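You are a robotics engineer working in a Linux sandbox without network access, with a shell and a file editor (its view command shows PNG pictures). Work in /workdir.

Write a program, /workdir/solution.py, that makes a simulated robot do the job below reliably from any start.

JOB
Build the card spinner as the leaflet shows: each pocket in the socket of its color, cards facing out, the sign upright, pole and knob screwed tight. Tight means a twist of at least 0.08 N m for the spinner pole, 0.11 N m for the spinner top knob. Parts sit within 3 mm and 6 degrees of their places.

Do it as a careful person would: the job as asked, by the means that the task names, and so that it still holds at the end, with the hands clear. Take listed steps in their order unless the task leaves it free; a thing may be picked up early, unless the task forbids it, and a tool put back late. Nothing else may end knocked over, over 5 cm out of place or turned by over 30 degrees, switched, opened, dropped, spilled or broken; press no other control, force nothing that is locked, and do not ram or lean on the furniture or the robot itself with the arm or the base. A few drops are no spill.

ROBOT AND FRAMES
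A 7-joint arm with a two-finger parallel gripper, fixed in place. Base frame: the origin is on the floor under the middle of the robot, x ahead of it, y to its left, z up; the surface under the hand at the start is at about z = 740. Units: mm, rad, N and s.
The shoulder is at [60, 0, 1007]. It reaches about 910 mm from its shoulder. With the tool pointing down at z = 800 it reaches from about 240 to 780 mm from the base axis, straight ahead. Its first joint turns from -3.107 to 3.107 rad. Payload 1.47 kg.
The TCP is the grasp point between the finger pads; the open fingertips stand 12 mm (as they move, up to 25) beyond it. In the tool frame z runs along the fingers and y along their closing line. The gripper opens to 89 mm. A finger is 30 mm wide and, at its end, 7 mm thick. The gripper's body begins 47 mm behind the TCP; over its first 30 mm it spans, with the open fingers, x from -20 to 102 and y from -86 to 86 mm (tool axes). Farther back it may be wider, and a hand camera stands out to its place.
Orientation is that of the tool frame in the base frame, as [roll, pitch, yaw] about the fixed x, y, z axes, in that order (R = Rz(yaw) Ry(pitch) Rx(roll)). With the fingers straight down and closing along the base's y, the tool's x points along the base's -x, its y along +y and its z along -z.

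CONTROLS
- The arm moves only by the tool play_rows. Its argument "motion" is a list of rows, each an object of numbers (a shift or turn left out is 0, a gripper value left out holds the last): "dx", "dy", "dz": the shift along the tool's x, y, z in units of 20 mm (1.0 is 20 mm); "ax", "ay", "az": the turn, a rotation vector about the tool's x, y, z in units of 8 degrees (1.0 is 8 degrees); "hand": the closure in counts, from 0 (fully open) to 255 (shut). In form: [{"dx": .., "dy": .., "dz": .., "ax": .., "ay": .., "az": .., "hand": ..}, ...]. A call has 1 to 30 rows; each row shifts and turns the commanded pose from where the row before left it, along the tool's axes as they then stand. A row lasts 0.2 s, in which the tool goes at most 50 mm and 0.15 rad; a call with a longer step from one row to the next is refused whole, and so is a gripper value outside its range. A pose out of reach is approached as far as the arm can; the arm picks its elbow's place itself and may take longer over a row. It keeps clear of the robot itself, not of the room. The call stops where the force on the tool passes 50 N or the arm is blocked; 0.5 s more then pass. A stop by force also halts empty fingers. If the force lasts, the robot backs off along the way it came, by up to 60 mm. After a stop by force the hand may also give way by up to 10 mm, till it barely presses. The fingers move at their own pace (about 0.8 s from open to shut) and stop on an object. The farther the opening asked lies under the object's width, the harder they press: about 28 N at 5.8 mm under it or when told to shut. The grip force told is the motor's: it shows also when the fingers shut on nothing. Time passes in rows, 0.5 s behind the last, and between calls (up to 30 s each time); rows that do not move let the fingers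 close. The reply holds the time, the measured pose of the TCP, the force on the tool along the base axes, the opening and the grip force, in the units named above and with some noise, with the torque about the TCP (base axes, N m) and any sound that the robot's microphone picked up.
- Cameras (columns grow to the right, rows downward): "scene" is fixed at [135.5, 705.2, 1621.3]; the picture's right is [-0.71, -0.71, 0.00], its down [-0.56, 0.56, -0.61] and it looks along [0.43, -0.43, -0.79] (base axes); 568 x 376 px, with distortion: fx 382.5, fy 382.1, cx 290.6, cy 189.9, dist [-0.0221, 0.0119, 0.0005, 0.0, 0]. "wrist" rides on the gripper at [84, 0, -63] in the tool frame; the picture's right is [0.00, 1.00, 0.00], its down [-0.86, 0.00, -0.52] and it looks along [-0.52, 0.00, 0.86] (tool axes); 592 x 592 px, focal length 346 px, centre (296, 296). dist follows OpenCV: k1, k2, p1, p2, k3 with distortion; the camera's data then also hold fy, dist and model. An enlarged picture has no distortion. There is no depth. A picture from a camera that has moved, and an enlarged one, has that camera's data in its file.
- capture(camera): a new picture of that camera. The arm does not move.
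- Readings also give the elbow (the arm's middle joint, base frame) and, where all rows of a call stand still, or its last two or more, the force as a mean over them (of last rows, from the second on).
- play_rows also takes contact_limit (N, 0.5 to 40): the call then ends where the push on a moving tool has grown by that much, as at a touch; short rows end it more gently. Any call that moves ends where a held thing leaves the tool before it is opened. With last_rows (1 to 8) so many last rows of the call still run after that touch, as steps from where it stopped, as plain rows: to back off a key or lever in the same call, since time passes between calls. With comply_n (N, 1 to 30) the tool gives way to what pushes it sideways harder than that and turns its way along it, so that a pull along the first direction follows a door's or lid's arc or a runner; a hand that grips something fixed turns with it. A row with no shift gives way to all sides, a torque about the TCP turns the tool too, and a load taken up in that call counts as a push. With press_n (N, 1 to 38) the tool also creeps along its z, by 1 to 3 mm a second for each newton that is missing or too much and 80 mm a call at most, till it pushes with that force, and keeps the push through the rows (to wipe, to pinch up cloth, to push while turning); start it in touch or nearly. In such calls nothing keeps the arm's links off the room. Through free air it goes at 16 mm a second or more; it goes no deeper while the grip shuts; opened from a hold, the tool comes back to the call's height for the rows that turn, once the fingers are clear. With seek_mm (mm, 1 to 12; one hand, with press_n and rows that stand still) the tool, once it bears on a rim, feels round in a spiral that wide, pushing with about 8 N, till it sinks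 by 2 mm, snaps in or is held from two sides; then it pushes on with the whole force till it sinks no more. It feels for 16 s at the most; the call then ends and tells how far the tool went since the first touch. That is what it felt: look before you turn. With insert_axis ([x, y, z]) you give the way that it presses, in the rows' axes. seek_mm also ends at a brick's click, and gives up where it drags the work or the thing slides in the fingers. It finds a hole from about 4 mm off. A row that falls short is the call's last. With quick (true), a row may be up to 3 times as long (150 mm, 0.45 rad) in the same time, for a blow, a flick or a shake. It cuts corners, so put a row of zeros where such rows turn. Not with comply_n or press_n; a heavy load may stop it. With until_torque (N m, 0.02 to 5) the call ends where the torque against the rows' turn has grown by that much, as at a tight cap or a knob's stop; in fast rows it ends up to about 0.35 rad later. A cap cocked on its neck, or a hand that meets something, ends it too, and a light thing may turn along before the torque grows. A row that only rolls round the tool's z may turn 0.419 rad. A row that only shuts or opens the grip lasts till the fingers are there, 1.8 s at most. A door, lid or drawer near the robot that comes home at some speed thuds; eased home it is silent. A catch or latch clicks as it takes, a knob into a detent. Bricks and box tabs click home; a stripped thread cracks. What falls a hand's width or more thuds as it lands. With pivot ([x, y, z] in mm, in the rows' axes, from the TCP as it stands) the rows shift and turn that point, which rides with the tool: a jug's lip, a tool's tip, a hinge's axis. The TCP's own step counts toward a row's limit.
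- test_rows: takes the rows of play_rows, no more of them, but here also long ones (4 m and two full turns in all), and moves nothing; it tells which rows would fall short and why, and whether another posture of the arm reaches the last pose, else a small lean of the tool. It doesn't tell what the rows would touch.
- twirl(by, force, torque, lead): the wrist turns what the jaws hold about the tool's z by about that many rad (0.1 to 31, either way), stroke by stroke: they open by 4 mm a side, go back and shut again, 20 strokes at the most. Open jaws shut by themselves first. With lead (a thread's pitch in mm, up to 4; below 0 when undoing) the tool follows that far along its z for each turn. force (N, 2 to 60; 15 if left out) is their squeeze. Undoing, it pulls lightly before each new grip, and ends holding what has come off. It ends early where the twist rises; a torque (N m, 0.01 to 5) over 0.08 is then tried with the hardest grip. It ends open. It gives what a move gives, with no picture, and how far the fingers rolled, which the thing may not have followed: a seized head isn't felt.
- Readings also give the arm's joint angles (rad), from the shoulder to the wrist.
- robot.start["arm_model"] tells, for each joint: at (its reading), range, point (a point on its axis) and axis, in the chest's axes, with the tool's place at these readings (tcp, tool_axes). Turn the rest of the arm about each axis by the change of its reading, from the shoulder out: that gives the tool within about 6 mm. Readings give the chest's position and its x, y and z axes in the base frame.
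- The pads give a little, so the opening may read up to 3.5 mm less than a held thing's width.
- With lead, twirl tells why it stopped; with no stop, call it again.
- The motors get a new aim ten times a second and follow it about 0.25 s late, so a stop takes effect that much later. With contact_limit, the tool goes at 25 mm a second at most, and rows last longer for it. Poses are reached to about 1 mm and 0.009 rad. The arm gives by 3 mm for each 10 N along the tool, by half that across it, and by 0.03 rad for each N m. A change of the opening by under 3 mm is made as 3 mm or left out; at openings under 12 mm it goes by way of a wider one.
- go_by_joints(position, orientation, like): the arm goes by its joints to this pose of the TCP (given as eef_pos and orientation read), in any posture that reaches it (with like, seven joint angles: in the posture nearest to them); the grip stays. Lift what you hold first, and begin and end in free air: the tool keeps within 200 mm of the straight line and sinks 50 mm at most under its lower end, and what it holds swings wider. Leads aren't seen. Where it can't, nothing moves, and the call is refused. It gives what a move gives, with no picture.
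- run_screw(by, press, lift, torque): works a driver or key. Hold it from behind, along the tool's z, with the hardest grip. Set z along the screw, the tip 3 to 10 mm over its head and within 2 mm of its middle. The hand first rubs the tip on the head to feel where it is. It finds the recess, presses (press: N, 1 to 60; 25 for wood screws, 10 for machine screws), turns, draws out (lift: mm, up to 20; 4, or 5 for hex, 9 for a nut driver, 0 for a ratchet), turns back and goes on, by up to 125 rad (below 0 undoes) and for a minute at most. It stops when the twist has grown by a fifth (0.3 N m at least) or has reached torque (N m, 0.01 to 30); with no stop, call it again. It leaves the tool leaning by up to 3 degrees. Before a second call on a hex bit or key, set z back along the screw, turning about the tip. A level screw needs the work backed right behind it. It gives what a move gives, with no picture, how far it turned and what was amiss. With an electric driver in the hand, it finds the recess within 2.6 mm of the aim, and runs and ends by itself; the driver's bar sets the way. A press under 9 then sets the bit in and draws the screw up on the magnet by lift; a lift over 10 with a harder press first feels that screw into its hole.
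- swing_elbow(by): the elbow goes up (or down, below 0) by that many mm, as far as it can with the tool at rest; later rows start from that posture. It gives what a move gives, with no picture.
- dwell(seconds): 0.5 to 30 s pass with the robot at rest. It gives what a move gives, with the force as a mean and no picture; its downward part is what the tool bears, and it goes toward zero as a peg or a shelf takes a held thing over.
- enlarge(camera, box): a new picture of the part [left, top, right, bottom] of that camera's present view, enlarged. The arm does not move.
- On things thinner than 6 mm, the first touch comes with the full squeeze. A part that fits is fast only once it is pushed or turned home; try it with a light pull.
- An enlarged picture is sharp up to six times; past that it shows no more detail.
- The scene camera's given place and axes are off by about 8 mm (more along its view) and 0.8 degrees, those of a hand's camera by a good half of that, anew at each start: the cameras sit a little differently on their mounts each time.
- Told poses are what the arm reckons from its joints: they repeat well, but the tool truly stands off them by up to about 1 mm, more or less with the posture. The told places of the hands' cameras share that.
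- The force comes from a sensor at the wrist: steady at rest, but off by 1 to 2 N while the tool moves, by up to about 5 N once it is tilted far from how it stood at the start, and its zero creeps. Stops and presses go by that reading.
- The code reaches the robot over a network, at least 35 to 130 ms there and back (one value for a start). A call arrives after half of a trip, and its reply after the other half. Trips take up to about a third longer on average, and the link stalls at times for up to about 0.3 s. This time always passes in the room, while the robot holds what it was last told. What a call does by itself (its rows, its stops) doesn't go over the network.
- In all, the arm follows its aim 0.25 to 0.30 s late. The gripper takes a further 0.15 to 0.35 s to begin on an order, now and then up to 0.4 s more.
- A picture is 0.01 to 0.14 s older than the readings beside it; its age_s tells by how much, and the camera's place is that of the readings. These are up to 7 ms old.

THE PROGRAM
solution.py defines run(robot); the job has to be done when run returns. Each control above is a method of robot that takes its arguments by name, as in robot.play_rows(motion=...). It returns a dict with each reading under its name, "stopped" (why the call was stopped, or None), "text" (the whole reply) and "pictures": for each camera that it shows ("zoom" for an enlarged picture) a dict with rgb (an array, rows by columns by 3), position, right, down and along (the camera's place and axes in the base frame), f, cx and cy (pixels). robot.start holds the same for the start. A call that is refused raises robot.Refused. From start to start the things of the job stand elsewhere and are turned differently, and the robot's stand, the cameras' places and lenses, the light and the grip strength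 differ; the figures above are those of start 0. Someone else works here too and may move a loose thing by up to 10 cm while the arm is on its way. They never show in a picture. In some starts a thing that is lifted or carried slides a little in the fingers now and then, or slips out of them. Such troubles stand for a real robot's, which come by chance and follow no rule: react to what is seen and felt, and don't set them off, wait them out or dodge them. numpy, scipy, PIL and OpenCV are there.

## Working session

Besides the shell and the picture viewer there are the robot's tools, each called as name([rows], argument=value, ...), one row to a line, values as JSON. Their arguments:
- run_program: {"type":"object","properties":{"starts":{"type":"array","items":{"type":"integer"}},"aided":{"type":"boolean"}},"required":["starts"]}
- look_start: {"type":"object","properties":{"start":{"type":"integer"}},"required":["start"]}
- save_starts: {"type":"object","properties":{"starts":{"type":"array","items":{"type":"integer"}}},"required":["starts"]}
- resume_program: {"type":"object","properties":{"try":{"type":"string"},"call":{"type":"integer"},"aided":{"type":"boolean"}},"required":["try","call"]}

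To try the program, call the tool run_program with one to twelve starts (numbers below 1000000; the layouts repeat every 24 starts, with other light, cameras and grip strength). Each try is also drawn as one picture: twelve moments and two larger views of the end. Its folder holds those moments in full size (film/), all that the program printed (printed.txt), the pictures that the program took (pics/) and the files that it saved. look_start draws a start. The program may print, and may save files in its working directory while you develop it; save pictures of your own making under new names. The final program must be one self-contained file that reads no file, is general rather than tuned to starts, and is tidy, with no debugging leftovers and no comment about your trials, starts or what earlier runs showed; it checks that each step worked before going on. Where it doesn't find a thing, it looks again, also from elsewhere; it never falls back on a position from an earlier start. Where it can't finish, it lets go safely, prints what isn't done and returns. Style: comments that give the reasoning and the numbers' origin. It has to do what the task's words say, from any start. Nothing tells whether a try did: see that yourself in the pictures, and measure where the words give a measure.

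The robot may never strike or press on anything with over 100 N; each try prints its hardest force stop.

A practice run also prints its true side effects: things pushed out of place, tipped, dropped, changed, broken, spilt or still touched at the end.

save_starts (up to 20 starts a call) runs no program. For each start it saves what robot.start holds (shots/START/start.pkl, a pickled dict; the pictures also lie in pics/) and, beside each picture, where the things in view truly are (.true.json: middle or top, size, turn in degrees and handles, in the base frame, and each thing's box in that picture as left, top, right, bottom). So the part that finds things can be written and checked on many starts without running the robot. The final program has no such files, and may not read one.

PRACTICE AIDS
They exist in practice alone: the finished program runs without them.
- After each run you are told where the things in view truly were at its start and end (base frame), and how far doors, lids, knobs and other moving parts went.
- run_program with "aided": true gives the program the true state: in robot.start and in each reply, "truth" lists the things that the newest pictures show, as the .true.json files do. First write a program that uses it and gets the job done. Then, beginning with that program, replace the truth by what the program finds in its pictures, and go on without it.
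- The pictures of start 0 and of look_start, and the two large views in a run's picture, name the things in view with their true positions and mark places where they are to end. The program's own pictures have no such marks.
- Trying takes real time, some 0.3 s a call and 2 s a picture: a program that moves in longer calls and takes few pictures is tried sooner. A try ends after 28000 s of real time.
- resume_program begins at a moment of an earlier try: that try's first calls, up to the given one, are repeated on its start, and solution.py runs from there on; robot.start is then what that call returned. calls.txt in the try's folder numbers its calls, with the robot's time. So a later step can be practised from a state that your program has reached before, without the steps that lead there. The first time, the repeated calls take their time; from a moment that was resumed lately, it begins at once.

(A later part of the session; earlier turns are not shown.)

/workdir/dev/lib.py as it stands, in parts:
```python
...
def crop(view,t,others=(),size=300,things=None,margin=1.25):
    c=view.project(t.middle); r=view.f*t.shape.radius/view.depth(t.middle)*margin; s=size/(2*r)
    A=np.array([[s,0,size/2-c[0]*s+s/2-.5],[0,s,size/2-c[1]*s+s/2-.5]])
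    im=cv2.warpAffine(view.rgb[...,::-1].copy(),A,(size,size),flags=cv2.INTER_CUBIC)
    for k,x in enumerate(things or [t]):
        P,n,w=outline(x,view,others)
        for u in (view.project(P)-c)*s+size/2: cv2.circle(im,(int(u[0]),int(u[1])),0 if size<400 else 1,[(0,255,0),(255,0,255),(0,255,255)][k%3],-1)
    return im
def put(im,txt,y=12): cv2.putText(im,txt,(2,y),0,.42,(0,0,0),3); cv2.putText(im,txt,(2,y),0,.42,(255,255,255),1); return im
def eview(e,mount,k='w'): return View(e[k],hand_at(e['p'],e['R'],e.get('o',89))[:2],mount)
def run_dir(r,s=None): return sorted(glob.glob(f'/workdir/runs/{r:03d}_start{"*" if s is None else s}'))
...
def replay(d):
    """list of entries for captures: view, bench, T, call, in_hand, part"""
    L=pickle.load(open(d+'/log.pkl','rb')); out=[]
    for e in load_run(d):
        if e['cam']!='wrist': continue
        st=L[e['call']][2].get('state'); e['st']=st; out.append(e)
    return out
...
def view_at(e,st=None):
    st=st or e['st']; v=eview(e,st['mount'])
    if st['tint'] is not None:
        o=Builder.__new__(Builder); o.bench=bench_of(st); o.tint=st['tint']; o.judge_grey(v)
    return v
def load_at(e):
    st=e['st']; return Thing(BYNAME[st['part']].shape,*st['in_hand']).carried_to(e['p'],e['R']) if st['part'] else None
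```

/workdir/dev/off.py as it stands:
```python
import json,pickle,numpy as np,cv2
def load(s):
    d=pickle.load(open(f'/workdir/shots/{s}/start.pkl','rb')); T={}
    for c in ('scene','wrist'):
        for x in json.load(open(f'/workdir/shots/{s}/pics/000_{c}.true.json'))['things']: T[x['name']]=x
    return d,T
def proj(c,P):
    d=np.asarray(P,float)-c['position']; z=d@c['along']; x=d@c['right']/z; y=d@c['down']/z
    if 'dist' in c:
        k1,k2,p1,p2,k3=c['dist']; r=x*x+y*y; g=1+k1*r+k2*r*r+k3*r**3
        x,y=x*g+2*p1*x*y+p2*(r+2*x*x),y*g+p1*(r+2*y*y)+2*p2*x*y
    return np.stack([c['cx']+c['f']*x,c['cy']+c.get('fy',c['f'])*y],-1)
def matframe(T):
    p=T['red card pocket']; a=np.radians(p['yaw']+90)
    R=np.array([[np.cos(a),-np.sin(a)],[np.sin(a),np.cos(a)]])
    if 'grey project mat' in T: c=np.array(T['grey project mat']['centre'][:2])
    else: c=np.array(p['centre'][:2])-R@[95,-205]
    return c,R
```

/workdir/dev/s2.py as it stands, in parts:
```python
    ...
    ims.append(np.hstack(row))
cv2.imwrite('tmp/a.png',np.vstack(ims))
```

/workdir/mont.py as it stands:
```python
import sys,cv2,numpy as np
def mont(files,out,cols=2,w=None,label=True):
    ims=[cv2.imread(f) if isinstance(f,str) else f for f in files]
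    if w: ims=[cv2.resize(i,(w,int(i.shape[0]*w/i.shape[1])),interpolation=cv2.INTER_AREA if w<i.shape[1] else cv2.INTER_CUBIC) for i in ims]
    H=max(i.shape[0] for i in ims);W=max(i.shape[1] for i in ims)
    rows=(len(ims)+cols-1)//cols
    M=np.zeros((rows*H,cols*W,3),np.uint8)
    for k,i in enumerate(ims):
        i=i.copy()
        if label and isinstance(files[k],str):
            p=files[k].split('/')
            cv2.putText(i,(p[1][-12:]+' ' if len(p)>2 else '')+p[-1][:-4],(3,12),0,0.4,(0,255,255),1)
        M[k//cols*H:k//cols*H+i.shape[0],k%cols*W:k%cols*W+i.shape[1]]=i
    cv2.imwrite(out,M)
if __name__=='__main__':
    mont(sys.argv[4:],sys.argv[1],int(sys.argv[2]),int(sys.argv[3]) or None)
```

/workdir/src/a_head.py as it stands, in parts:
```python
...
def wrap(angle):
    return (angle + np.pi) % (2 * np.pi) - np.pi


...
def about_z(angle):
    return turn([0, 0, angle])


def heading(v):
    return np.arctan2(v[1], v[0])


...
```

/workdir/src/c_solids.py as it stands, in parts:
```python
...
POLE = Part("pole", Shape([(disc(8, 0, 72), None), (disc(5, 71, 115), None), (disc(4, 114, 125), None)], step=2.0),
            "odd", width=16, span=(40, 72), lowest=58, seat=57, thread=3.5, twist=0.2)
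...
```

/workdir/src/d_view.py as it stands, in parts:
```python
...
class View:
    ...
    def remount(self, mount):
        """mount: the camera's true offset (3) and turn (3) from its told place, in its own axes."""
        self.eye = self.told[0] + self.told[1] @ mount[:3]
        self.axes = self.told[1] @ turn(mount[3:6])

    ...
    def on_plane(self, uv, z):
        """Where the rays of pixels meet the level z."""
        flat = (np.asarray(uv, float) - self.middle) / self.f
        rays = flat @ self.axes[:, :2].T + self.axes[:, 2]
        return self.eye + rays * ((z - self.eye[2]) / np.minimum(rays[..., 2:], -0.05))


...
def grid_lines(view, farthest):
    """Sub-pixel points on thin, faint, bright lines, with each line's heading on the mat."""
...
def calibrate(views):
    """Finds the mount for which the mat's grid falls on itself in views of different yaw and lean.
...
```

```bash
cd /workdir && awk '/== brass collar/{f=1} f' runs/013_start69/out.txt | grep -v '^  spinner\|^  refine\|^  seated' | cut -c1-150 | head -120
```

```text
== brass collar #153 t216 cpu 32
  lower left 0.2 xy [-0.29 -0.15] F [-0.2  0.3  0.2]  #174 t242
  took brass collar o 22.4 held [ 0.3   0.   27.28] lean 0 q [ 0.81  0.75  0.18  1.54 -0.16  0.87  0.62] #178 t246
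  hold 1.35 (was 1.17) shift [-3.03  0.09  3.41] turn -0.1 err [-2.7 -2.6 -3.6] tilt 0/0 o 22.4 #183 t254
  hold 1.33 (was 1.32) shift [0.02 0.02 0.01] turn 0.0 err [-2.7 -2.3 -3.1] tilt 0/0 o 22.4 #188 t258
  lower left 5.0 xy [-0.1  -0.48] F [-0.3  0.1 -0.2] touch #198 t269
  lower left -2.0 xy [-1.   -0.48] F [-3.5 -0.3  2.8]  #199 t271
  hold 1.26 (was 0.82) shift [-1.05  0.08 -0.8 ] turn -12.0 err [-1.9 -2.3 -3.2] tilt 12/12 o 21.7 #205 t276
  hold 1.27 (was 1.26) shift [-0.03  0.06 -0.04] turn -0.0 err [-1.5 -2.2 -3.7] tilt 0/1 o 21.7 #210 t280
  lower left 4.8 xy [-0.45  0.6 ] F [-1.1 -0.2 -0.6] touch #220 t291
  lower left 4.7 xy [-0.25  0.9 ] F [-0.6  0.3 -0.8] touch #221 t292
      #222 play_rows [715.5, 148.9, 822.5] F [-0.9, 0.3, 0.0] o 21.3 ['the tool went since the first touch: [-1.4, -1.2, -8.1]', 'stopped in row 3: it
  lower left -3.3 xy [-1.05 -0.4 ] F [-0.6  0.2 -0.5]  #223 t296
  hold 1.26 (was 1.20) shift [-0.24  0.04  0.05] turn -3.3 err [-1.7 -1.9 -3.9] tilt 3/4 o 21.3 #229 t301
  hold 1.27 (was 1.24) shift [-0.18  0.05 -0.15] turn -0.0 err [-1.6 -1.7 -4.6] tilt 0/0 o 21.3 #234 t305
  lower left 4.5 xy [-0.43  0.07] F [-1.4 -0.2 -0.6] touch #238 t311
  lower left 4.4 xy [-0.23  0.17] F [-0.7  0.2 -1. ] touch #239 t312
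      #240 play_rows [714.2, 148.5, 822.0] F [-1.2, 0.0, -0.2] o 21.3 ['the tool went since the first touch: [-1.8, -0.7, -8.4]', 'stopped in row 3: i
  lower left -3.6 xy [-1.73 -0.33] F [-1.1 -0.1 -0.5]  #241 t316
brass collar: it doesn't go in
  hold 1.26 (was 1.25) shift [ 0.15 -0.    0.  ] turn -0.0 err [-1.5 -0.2 -4.4] tilt 0/3 o 21.3 #247 t324
  lower left -1.4 xy [-0.23 -0.29] F [-0.5  0.   0.1] touch #257 t334
  put down True #260 t338
== brass collar #261 t340 cpu 39
  lower left -0.9 xy [-0.23  0.08] F [-0.1  0.3  0.1]  #282 t364
  took brass collar o 22.8 held [ 0.16 -0.   27.05] lean -0 q [ 0.59  0.5   0.08  1.95 -0.06  0.69  0.57] #285 t367
  hold 1.34 (was 1.21) shift [-4.09 -0.02  4.28] turn -0.5 err [-3.5 -1.7 -4.4] tilt 1/0 o 22.8 #290 t374
  hold 1.33 (was 1.26) shift [-0.19  0.14 -0.14] turn -0.0 err [-3.8 -1.4 -4.3] tilt 0/1 o 22.8 #295 t378
  lower left 16.6 xy [0.3  0.07] F [-0.6  0.2  0.6] touch #303 t387
  lower left 10.5 xy [0.7  0.37] F [-0.5  0.1 -0.3] touch #304 t388
      #305 play_rows [720.7, 150.9, 833.6] F [-0.4, 0.4, 0.2] o 21.3 ['the tool went since the first touch: [-3.0, -0.7, -3.5]', 'stopped in row 3: it
  lower left 6.7 xy [-2.1  -0.33] F [-0.1  0.3  0.3] touch #306 t397
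  hold 1.37 (was 0.65) shift [ 1.3  -0.01 -3.3 ] turn -32.2 err [-1.9 -1.5 -2.4] tilt 32/34 o 21.3 #312 t403
  hold 1.22 (was 0.74) shift [-3.23  0.12  0.19] turn -8.5 err [-1.7  0.7 -4.3] tilt 8/0 o 21.3 #317 t409
  lower left 4.3 xy [-0.71  1.14] F [-2.1  1.   0.8] touch #327 t420
  lower left 2.3 xy [-1.31  1.24] F [-2.4  1.4 -0.3] touch #328 t422
      #329 play_rows [712.2, 161.4, 822.2] F [-0.7, 0.4, 0.8] o 21.3 ['the tool went since the first touch: [-1.0, 0.3, -1.1]', 'stopped in row 3: it 
  lower left 0.2 xy [-1.91  1.74] F [-0.9 -0.3  0.9] touch #330 t429
  confirmed brass collar err [ 0.4 -1.7 -0.2] tilt 0/0 #335 t433
== pole #335 t433 cpu 46
  lower left 0.5 xy [-0.11 -0.52] F [ 0.   0.2 -0.1]  #353 t464
  took pole o 15.6 held [ 0.01 -0.   82.69] lean 0 q [-0.04  0.2  -0.33  2.2   0.1   0.76 -0.59] #358 t470
  hold 1.02 (was 0.99) shift [ 0.08 -0.04  0.03] turn 0.0 err [-0.6 -0.6 -1. ] tilt 0/1 o 15.6 #363 t477
  hold 1.05 (was 0.96) shift [0.19 0.27 0.14] turn -0.0 err [-0.3 -1.5 -0.5] tilt 0/0 o 15.6 #368 t482
  lower left 3.4 xy [-0.66  0.82] F [-2.3  0.6  0. ] touch #378 t492
      #379 twirl [718.6, 150.6, 889.7] F [-0.2, -0.2, -0.1] o 24.3 ['fingers rolled: 18.675', 'strokes: 7']
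      #380 twirl [718.3, 150.5, 889.3] F [-0.1, -0.1, -0.3] o 24.3 ['fingers rolled: 0.017', 'strokes: 2', 'stopped: the twist at the wrist rose to th
  confirmed pole err [ 0.5 -1.5 -0.5] tilt 0/0 #385 t580
== yellow pocket #385 t580 cpu 50
  lower left -0.8 xy [ 0.34 -0.61] F [-0.4  0.  -0.1]  #406 t605
  took yellow pocket o 68.0 held [-1.61  0.   74.47] lean -0 q [ 0.02  0.41 -0.01  1.93  0.    0.8   0.  ] #409 t609
  hold 1.31 (was 1.20) shift [-0.6   0.24  0.52] turn -0.0 err [ 0.  -1.2 -1.5] tilt 0/0 yaw -76.7/-77 o 68.0 #414 t617
  lower left -0.4 xy [ 0.09 -0.01] F [-0.3 -0.4  0.3] touch #427 t629
  put down True #430 t633
  lower left -0.2 xy [ 0.49 -0.68] F [-0.5 -0.1  0.1]  #451 t657
  took yellow pocket o 68.0 held [-3.   0.  74.5] lean -0 q [ 0.51  0.47  0.26  1.87 -0.16  0.83  0.62] #456 t662
  hold 1.35 (was 1.34) shift [-0.47 -0.03  0.48] turn 0.2 err [-0.7 -1.1 -1.4] tilt 0/0 yaw -76.7/-77 o 68.0 #461 t666
  lower left -0.9 xy [-0.07  0.01] F [-0.5 -0.3  0.3] touch #474 t679
  put down True #477 t682
  lower left 0.2 xy [ 0.64 -0.42] F [-0.5 -0.1  0. ]  #498 t706
  took yellow pocket o 68.0 held [-2.59 -0.   74.82] lean -0 q [ 0.51  0.46  0.26  1.87 -0.15  0.83  0.61] #503 t712
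  hold 1.30 (was 1.22) shift [-0.45  0.19  0.46] turn -0.0 err [ 0.3 -1.3 -0.9] tilt 0/0 yaw -76.6/-77 o 68.0 #508 t716
  lower left -0.7 xy [-0.24 -0.13] F [-0.7  0.   0.2] touch #521 t728
  put down True #524 t732
  lower left -0.9 xy [-0.61 -0.66] F [-0.6  0.  -0.2]  #542 t753
  took yellow pocket o 68.0 held [-2.58 -0.   74.63] lean -0 q [ 0.52  0.46  0.26  1.87 -0.15  0.83  0.62] #547 t759
  hold 1.31 (was 1.18) shift [-0.47  0.24  0.65] turn 0.0 err [-0.4 -0.6 -1.6] tilt 0/0 yaw -77.3/-77 o 68.0 #552 t762
  lower left -1.1 xy [0.71 0.13] F [-0.5  0.   0.1] touch #565 t775
  put down True #568 t778
  lower left -0.5 xy [-0.99 -0.24] F [-0.6  0.  -0.2]  #589 t802
  took yellow pocket o 68.0 held [-2.43 -0.   73.88] lean -0 q [ 0.52  0.47  0.25  1.87 -0.15  0.83  0.62] #594 t808
  hold 1.31 (was 1.17) shift [-0.37  0.53  0.25] turn -0.0 err [ 0.2 -1.4 -1.1] tilt 0/0 yaw -76.8/-77 o 68.0 #599 t812
  lower left -0.6 xy [ 0.58 -0.37] F [-1.  -0.3  0. ] touch #606 t819
  put down True #609 t822
yellow pocket: it can't be held the right way
== yellow pocket #610 t824 cpu 65
  lower left -0.5 xy [-0.8  -0.65] F [-0.6  0.   0.1]  #631 t847
  took yellow pocket o 68.0 held [-1.76 -0.   74.12] lean -0 q [ 0.52  0.46  0.25  1.87 -0.14  0.83  0.61] #636 t852
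  hold 1.25 (was 1.12) shift [-0.49  0.45  0.29] turn -0.3 err [-0.4 -1.4 -0.7] tilt 0/0 yaw -77.1/-77 o 68.0 #641 t856
  lower left -0.7 xy [ 0.01 -0.38] F [-0.6 -0.1 -0.1] touch #654 t868
  put down True #657 t872
  lower left -0.5 xy [-0.47  0.2 ] F [-0.2 -0.3 -0.2]  #672 t890
  took yellow pocket o 68.0 held [-2.42  0.   74.28] lean -0 q [ 0.53  0.46  0.24  1.88 -0.15  0.82  0.63] #677 t896
  hold 1.30 (was 1.14) shift [-0.51  0.48  0.43] turn -0.3 err [ 0.2 -1.4 -1.2] tilt 0/0 yaw -76.5/-76 o 68.0 #682 t900
  lower left -0.9 xy [ 0.83 -0.44] F [-0.6 -0.2  0.1] touch #695 t912
  put down True #698 t916
  lower left 0.5 xy [-0.59 -0.07] F [-0.4  0.  -0.3]  #719 t939
  took yellow pocket o 68.0 held [-2.31  0.   73.66] lean 0 q [ 0.53  0.46  0.24  1.88 -0.15  0.82  0.62] #724 t945
  hold 1.28 (was 1.21) shift [-0.52  0.21  0.4 ] turn -0.0 err [-0.  -0.4 -1.2] tilt 0/0 yaw -77.0/-77 o 68.0 #729 t948
  lower left -0.9 xy [-0.17  0.28] F [-0.5 -0.1 -0.1] touch #742 t961
  put down True #745 t964
  lower left -0.2 xy [-0.92  0.19] F [-0.3 -0.3 -0.2]  #766 t988
  took yellow pocket o 68.0 held [-2.01 -0.   74.45] lean -0 q [ 0.53  0.47  0.24  1.87 -0.14  0.83  0.61] #770 t992
  hold 1.30 (was 1.19) shift [-0.57  0.34  0.43] turn 0.0 err [-0.8 -1.3 -0.8] tilt 0/0 yaw -76.9/-77 o 68.0 #775 t996
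  lower left -0.8 xy [0.22 0.27] F [-0.4 -0.2  0.1] touch #788 t1008
  put down True #791 t1012
  lower left -0.5 xy [-0.92  0.11] F [-0.6 -0.2 -0.4]  #812 t1036
  took yellow pocket o 68.0 held [-1.58 -0.   74.1 ] lean -0 q [ 0.53  0.46  0.24  1.87 -0.14  0.83  0.61] #816 t1041
  hold 1.29 (was 1.13) shift [-0.8   0.55  0.21] turn -0.1 err [-0.1 -0.7 -1.4] tilt 0/1 yaw -76.8/-77 o 68.0 #821 t1044
  lower left -0.4 xy [ 0.49 -0.59] F [-0.6 -0.3 -0.2] touch #834 t1057
  put down True #837 t1060
yellow pocket: it can't be held the right way
== yellow pocket #838 t1062 cpu 80
  lower left -0.4 xy [-0.62 -0.2 ] F [-0.6 -0.2 -0.5]  #853 t1080
  took yellow pocket o 68.0 held [-1.43  0.   74.16] lean -0 q [ 0.53  0.46  0.24  1.87 -0.14  0.83  0.61] #857 t1084
  hold 1.33 (was 1.26) shift [-0.82  0.11  0.5 ] turn 0.2 err [-0.8 -0.4 -0.7] tilt 0/0 yaw -76.8/-77 o 68.0 #862 t1088
  lower left -1.0 xy [ 0.15 -0.18] F [-0.6  0.   0. ] touch #868 t1094
  put down True #871 t1098
  lower left 0.4 xy [-0.55 -0.46] F [-0.6 -0.1 -0.4]  #889 t1119
  took yellow pocket o 68.0 held [-2.02 -0.   73.87] lean -0 q [ 0.53  0.46  0.24  1.87 -0.14  0.83  0.62] #893 t1124
  hold 1.36 (was 1.19) shift [-0.01  0.26  0.57] turn 0.2 err [-0.7 -1.1 -1.3] tilt 0/0 yaw -76.6/-77 o 68.0 #898 t1127
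  lower left -0.8 xy [-0.71 -0.24] F [-0.6 -0.2 -0.2] touch #909 t1138
  put down True #912 t1142
  lower left -0.4 xy [-0.33  0.27] F [-0.4  0.  -0.4]  #933 t1165
  took yellow pocket o 68.0 held [-1.83  0.   74.02] lean -1 q [ 0.54  0.46  0.24  1.87 -0.14  0.83  0.62] #938 t1171
  hold 0.87 (was 0.60) shift [-3.23  0.14 14.96] turn -14.7 err [-3.1 -0.7  8.9] tilt 15/1 yaw -76.9/-77 o 68.0 #943 t1175
  lower left 8.5 xy [-0.98  0.39] F [-1.3 -1.2  0.2] touch #956 t1187
  put down True #959 t1190
  search yellow pocket 1 views ['1.16', '0.77', '0.66'] err [ 0.3 -0.8  0.9] tilt 90/96 yaw -77.1/-77 #965 t1197
  lower left -0.2 xy [0.21 1.27] F [-1.6 -0.5 -1.7]  #1001 t1240
```

```bash
cd /workdir && grep -h "TRUTH moved" runs/01[23]*/out.txt | head; cat > dev/v1.py <<'EOF'
from lib import *
ims=[]
for s,calls in ((48,(281,367,419,769,837,877)),(69,(183,290,363)),(48,(883,1015,1121))):
    E={e['call']:e for e in replay(run_dir(13,s)[0])}
    for c in calls:
        e=E[c]; v=view_at(e); t=load_at(e); im=crop(v,t,size=400,margin=1.15 if t.shape is not POLE.shape else .6); ims.append(put(im,'%d #%d'%(s,c)))
cv2.imwrite('tmp/a.png',np.vstack([np.hstack(ims[k:k+4]) for k in range(0,12,4)]))
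EOF
python3 dev/v1.py
```

```text
(no output)
```

View /workdir/tmp/a.png

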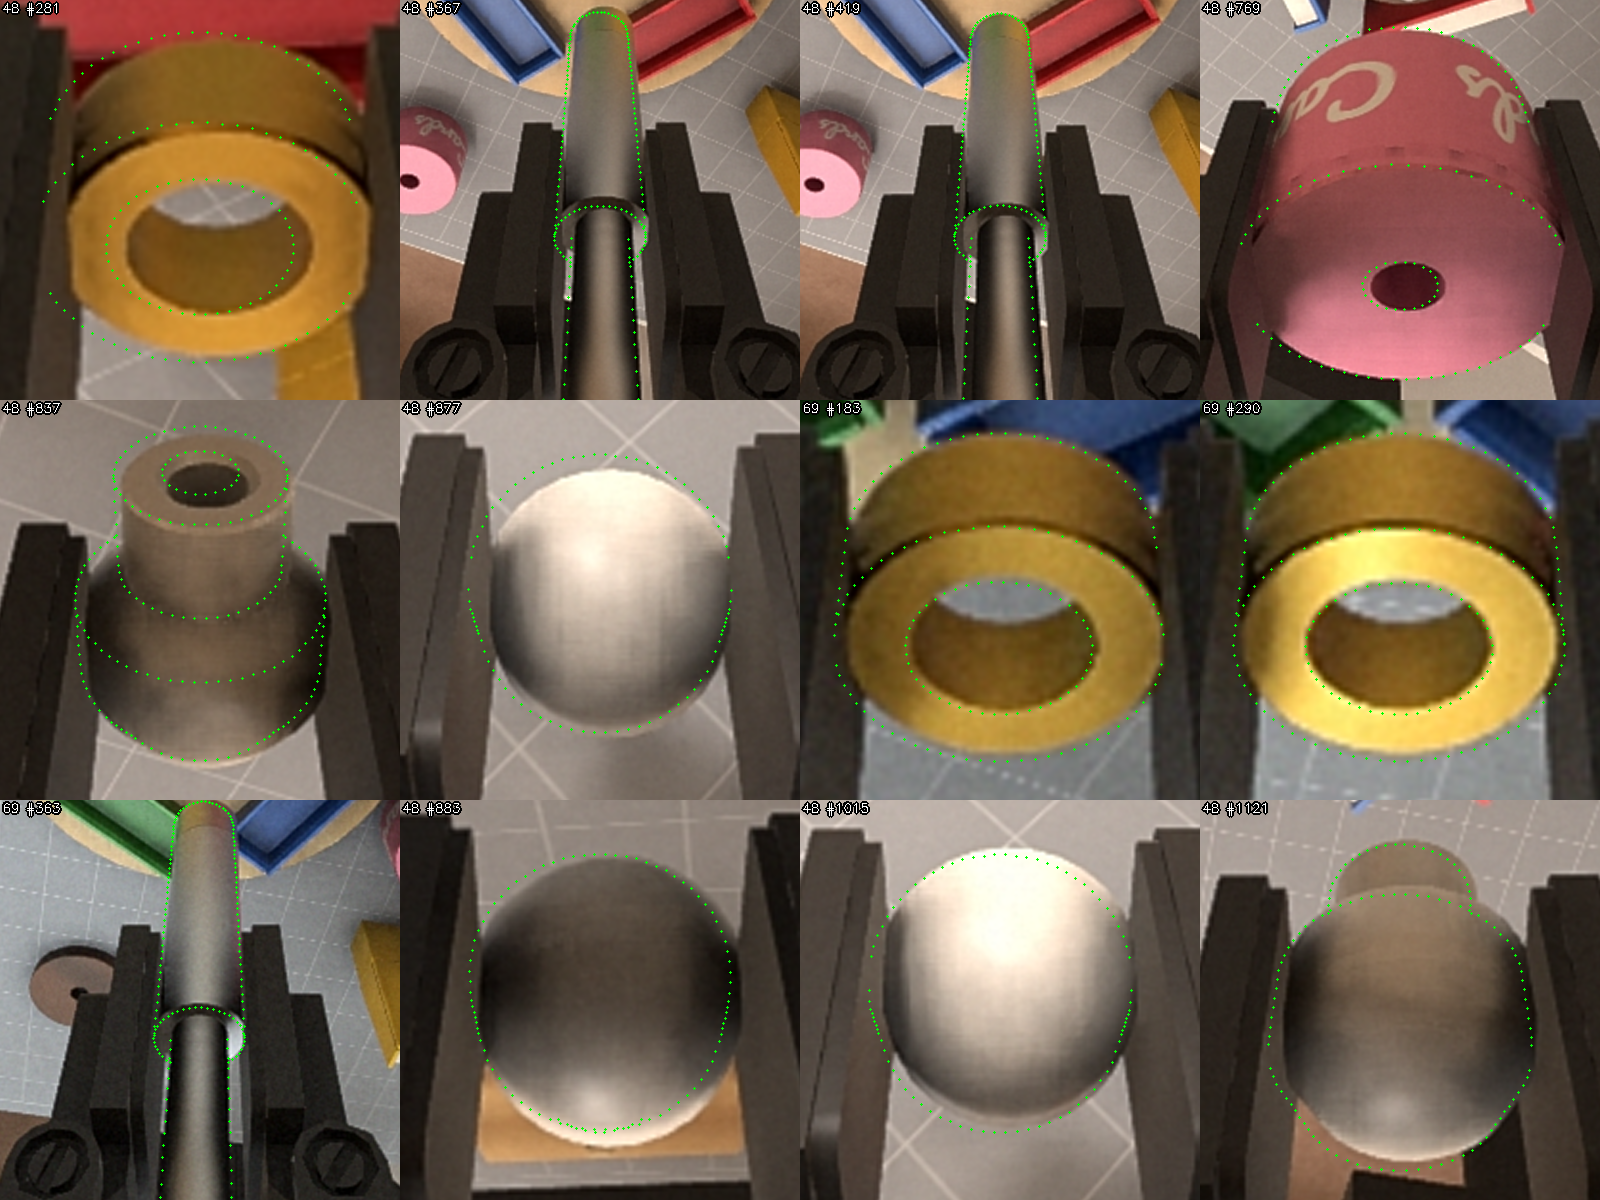

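```bash
cd /workdir && cat > dev/c1.py <<'EOF'
from lib import *
for s in map(int,sys.argv[2].split(',')):
    E=replay(run_dir(int(sys.argv[1]),s)[0])
    if s==48: print({k:v for k,v in E[5]['w'].items() if k!='rgb'}); print([(n,x['size']) for n,x in E[7]['T'].items()])
    vs=[eview(e,np.zeros(6)) for e in E[1:70]]
    def show(n,ix):
        m,z,a,sh=calibrate([vs[i] for i in ix]); print(s,n,m*[1,1,1,57.3,57.3,57.3],'z %.2f sh %.2f'%(z,sh),'lateral at 110/220: %.2f %.2f'%(m[0]+110*m[4],m[0]+220*m[4]),'vert %.2f %.2f'%(m[1]-110*m[3],m[1]-220*m[3]))
    show('first7',range(7)); show('close4',range(3,7)); show('20',range(20)); show('all',range(len(vs))); show('late',range(30,len(vs)))
EOF
(python3 dev/c1.py 13 48,50 > tmp/o1 2>&1 & python3 dev/c1.py 13 54,69 > tmp/o2 2>&1; wait); cat tmp/o1 tmp/o2
```

```text
{'position': array([593.3, 447. , 961.1]), 'right': array([ 0.64, -0.77, -0.  ]), 'down': array([-0.45, -0.38,  0.81]), 'along': array([-0.62, -0.52, -0.59]), 'f': 346.3, 'cx': 296.0, 'cy': 296.0, 'age_s': 0.042}
[('spinner foot', [150.0, 150.0, 68.0]), ('bearing ring', [40.0, 40.0, 10.0]), ('spinner turntable', [168.0, 168.0, 19.0]), ('brass collar', [23.0, 23.0, 10.0]), ('red card pocket', [68.0, 20.0, 84.0]), ('yellow card pocket', [68.0, 20.0, 84.0]), ('green card pocket', [68.0, 20.0, 84.0]), ('blue card pocket', [68.0, 20.0, 84.0]), ('sign plate', [56.0, 56.0, 9.0]), ('sign drum', [48.0, 48.0, 34.0]), ('spinner pole', [16.0, 16.0, 125.0]), ('spinner top knob', [28.0, 28.0, 35.0]), ('pole peg holder', [70.0, 70.0, 22.0]), ('grey project mat', [800.0, 420.0, 9.0]), ('card spinner leaflet', [420.0, 193.0, 265.0])]
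48 first7 [-1.59  2.5   5.97 -0.39 -0.6   0.  ] z 748.23 sh 0.74 lateral at 110/220: -2.73 -3.88 vert 3.26 4.01
48 close4 [-2.94  3.47  5.42 -0.29 -0.46  0.49] z 748.94 sh 0.89 lateral at 110/220: -3.81 -4.69 vert 4.01 4.56
48 20 [-3.92  3.47  6.51 -0.25 -0.21  0.21] z 747.80 sh 0.68 lateral at 110/220: -4.33 -4.74 vert 3.94 4.41
48 all [-4.75  3.29  6.56 -0.22 -0.01  0.23] z 748.05 sh 0.65 lateral at 110/220: -4.76 -4.78 vert 3.72 4.15
48 late [-5.25  3.26  6.39 -0.2   0.11  0.19] z 748.04 sh 0.77 lateral at 110/220: -5.03 -4.81 vert 3.64 4.02
50 first7 [-0.45  1.06 -1.43  0.44  0.06  0.13] z 749.30 sh 0.88 lateral at 110/220: -0.32 -0.20 vert 0.21 -0.64
50 close4 [-0.56  0.96 -1.49  0.42  0.1   0.1 ] z 749.34 sh 0.94 lateral at 110/220: -0.37 -0.18 vert 0.16 -0.63
50 20 [-0.81  1.44 -1.47  0.5   0.12  0.16] z 749.46 sh 0.89 lateral at 110/220: -0.58 -0.35 vert 0.48 -0.49
50 all [-0.72  1.09 -1.29  0.46  0.11  0.15] z 749.15 sh 0.88 lateral at 110/220: -0.51 -0.30 vert 0.20 -0.69
50 late [-0.68  0.8  -1.12  0.44  0.1   0.15] z 748.84 sh 0.87 lateral at 110/220: -0.48 -0.28 vert -0.04 -0.87
54 first7 [-3.14 -0.88 -1.06 -0.41  0.04  0.02] z 748.72 sh 0.91 lateral at 110/220: -3.05 -2.96 vert -0.10 0.68
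54 close4 [-3.13 -0.96 -1.1  -0.43  0.05 -0.  ] z 748.72 sh 0.94 lateral at 110/220: -3.04 -2.95 vert -0.15 0.67
54 20 [-3.11 -0.96 -1.04 -0.42  0.05  0.05] z 748.76 sh 0.90 lateral at 110/220: -3.02 -2.94 vert -0.15 0.65
54 all [-3.03 -0.85 -1.19 -0.4   0.02  0.05] z 748.92 sh 0.91 lateral at 110/220: -2.98 -2.94 vert -0.07 0.71
54 late [-3.01 -1.25 -0.63 -0.41  0.01  0.05] z 748.26 sh 0.92 lateral at 110/220: -2.98 -2.95 vert -0.46 0.33
69 first7 [ 1.21 -4.22 -7.48 -0.34 -0.27  0.14] z 748.74 sh 0.83 lateral at 110/220: 0.70 0.18 vert -3.57 -2.92
69 close4 [ 0.86 -3.94 -7.51 -0.28 -0.17  0.07] z 748.72 sh 0.89 lateral at 110/220: 0.54 0.22 vert -3.41 -2.87
69 20 [ 1.26 -3.67 -7.73 -0.28 -0.28  0.15] z 749.04 sh 0.81 lateral at 110/220: 0.72 0.18 vert -3.13 -2.60
69 all [ 1.21 -3.71 -7.75 -0.28 -0.27  0.13] z 749.02 sh 0.82 lateral at 110/220: 0.68 0.15 vert -3.17 -2.63
69 late [ 1.58 -3.79 -7.17 -0.29 -0.27  0.11] z 748.49 sh 0.83 lateral at 110/220: 1.06 0.54 vert -3.22 -2.66
```

```bash
cd /workdir && cat > dev/c2.py <<'EOF'
from lib import *
for s in map(int,sys.argv[2].split(',')):
    E=replay(run_dir(int(sys.argv[1]),s)[0])[1:50]
    views=[eview(e,np.zeros(6)) for e in E]
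    m,z,angle,sh=calibrate(views)
    lines=[grid_lines(v,420) for v in views]; P=[];F=[];V=[]
    for k,(uv,h) in enumerate(lines):
        keep=np.flatnonzero(abs(wrap(4*(h-angle)))<.5); keep=keep[::max(1,len(keep)//300)]
        P.append(uv[keep]); F.append((abs(np.cos(h[keep]-angle))>.7).astype(int)); V.append(np.full(len(keep),k))
    fam=np.concatenate(F); V=np.concatenate(V); o=views[0].told[0]
    def cross(x):
        out=[]
        for v,uv in zip(views,P):
            v.remount(x[:6]); q=(uv-296)/346.3; q=q*(1+x[10]+x[11]*(q**2).sum(1))[:,None]+x[12:14]; out.append(v.on_plane(296+346.3*q,x[6]))
        at=np.concatenate(out)-o
        return (at*about_z(x[7]).T[fam]).sum(1)*(1+x[14]),at
    x=np.r_[m,z,angle,0,0,np.zeros(5)]; c=cross(x)[0]; x[8:10]=[np.angle(np.exp(2j*np.pi*c[fam==k]/25).sum())*25/2/np.pi for k in (0,1)]
    mis=lambda x:(cross(x)[0]-x[8:10][fam]+12.5)%25-12.5
    for name,free in (('base',range(10)),('f,k1',range(12)),('+c',range(14)),('pitch',[*range(10),14])):
        free=list(free)
        def g(y): w=x.copy(); w[free]=y; return mis(w)
        y=least_squares(g,x[free],loss='cauchy',f_scale=.5,x_scale='jac').x; w=x.copy(); w[free]=y; r=mis(w)
        print(s,name,w[:6]*[1,1,1,57,57,57],'z %.2f'%w[6],w[10:]*100,'sh %.2f med %.2f'%(np.mean(abs(r)<.8),np.median(abs(r))))
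        if name=='base' and s==48:
            for k,e in enumerate(E[:32]): print('  ',e['call'],e['p'].round(),'yaw %.0f lean %.0f'%(np.degrees(heading(e['R'][:,0])),np.degrees(np.arcsin(e['R'][2,0]))),[round(float(np.median(r[(V==k)&(fam==j)])),2) for j in (0,1)],'spread %.2f'%np.median(abs(r[V==k]-np.array([np.median(r[(V==k)&(fam==j)]) for j in (0,1)])[fam[V==k]])))
EOF
(python3 dev/c2.py 13 48 > tmp/o1 2>&1 & python3 dev/c2.py 13 69 > tmp/o2 2>&1; wait); cat tmp/o1 tmp/o2
```

```text
48 base [-4.02  3.68  6.82 -0.2  -0.13  0.21] z 747.73 [0. 0. 0. 0. 0.] sh 0.68 med 0.51
   7 [ 449.  282. 1041.] yaw 14 lean 31 [2.47, -0.78] spread 0.23
   12 [ 466.   29. 1040.] yaw 3 lean 31 [0.4, -0.06] spread 0.35
   17 [ 452.  536. 1042.] yaw 22 lean 31 [-0.03, -1.4] spread 0.26
   22 [530. 395. 934.] yaw 155 lean -0 [0.14, -0.08] spread 0.18
   27 [512. 381. 934.] yaw 40 lean -23 [-1.38, 0.01] spread 0.25
   32 [530. 396. 934.] yaw -75 lean -0 [-0.45, 0.91] spread 0.31
   37 [530. 396. 933.] yaw 40 lean 23 [0.4, -0.27] spread 0.28
   43 [464. 130. 922.] yaw 62 lean 0 [-0.06, 0.68] spread 0.13
   48 [466. 130. 826.] yaw 78 lean 0 [0.71, -0.29] spread 0.16
   68 [609. 296. 898.] yaw 59 lean 0 [-0.41, 0.54] spread 0.23
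   73 [610. 299. 875.] yaw 58 lean -0 [-0.15, 0.14] spread 0.21
   88 [610. 297. 867.] yaw 58 lean -0 [-0.22, 0.32] spread 0.17
   94 [641. 591. 936.] yaw 45 lean 35 [0.61, -0.08] spread 0.29
   99 [643. 591. 840.] yaw 45 lean 35 [0.9, -0.27] spread 0.42
   112 [644. 591. 935.] yaw 45 lean 35 [0.43, -0.39] spread 0.48
   117 [560. 562. 935.] yaw 48 lean 15 [-0.37, -0.16] spread 0.25
   122 [559. 562. 840.] yaw 48 lean 15 [0.32, -0.55] spread 0.32
   127 [ 454.   24. 1042.] yaw 2 lean 31 [0.41, 0.4] spread 0.28
   132 [ 449.  276. 1041.] yaw 14 lean 31 [2.57, -0.36] spread 0.21
   137 [ 446.  531. 1041.] yaw 22 lean 31 [-0.27, -1.25] spread 0.33
   142 [615. 400. 913.] yaw -23 lean 0 [-0.38, 0.46] spread 0.28
   147 [558. 469. 913.] yaw 102 lean 0 [-0.26, -0.79] spread 0.24
   152 [558. 563. 934.] yaw 63 lean 15 [-0.22, -0.57] spread 0.26
   157 [558. 564. 838.] yaw 63 lean 15 [0.36, -0.77] spread 0.27
   185 [ 454.   24. 1040.] yaw 2 lean 31 [0.37, -0.04] spread 0.31
   190 [ 450.  275. 1040.] yaw 14 lean 31 [2.8, -0.85] spread 0.21
   195 [ 446.  530. 1040.] yaw 22 lean 31 [-0.04, -1.02] spread 0.31
   200 [555. 493. 917.] yaw -15 lean 0 [-0.67, 0.01] spread 0.28
   205 [495. 548. 916.] yaw 111 lean 0 [0.09, -0.98] spread 0.19
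   210 [559. 559. 934.] yaw 48 lean 15 [-0.14, -0.25] spread 0.30
   215 [560. 559. 839.] yaw 48 lean 15 [0.41, -0.53] spread 0.33
   230 [552. 250. 907.] yaw 38 lean 15 [0.33, 0.21] spread 0.32
48 f,k1 [-3.92  4.01  8.16 -0.15 -0.15  0.2 ] z 747.98 [0.59 0.22 0.   0.   0.  ] sh 0.69 med 0.50
48 +c [-3.48  3.97  8.04 -0.12  0.06  0.19] z 747.93 [ 0.56  0.09 -0.57  0.04  0.  ] sh 0.71 med 0.47
48 pitch [-4.05  4.18  6.51 -0.18 -0.18  0.2 ] z 748.54 [0.   0.   0.   0.   0.25] sh 0.71 med 0.48
69 base [ 1.27 -3.65 -7.73 -0.27 -0.29  0.13] z 749.02 [0. 0. 0. 0. 0.] sh 0.82 med 0.20
69 f,k1 [ 1.28 -3.66 -7.8  -0.27 -0.29  0.13] z 749.02 [-0.04  0.01  0.    0.    0.  ] sh 0.82 med 0.20
69 +c [ 1.28 -3.63 -7.83 -0.28 -0.28  0.13] z 749.02 [-0.04  0.01 -0.01 -0.02  0.  ] sh 0.82 med 0.20
69 pitch [ 1.2  -3.77 -7.67 -0.28 -0.27  0.13] z 748.84 [ 0.    0.    0.    0.   -0.06] sh 0.82 med 0.19
```

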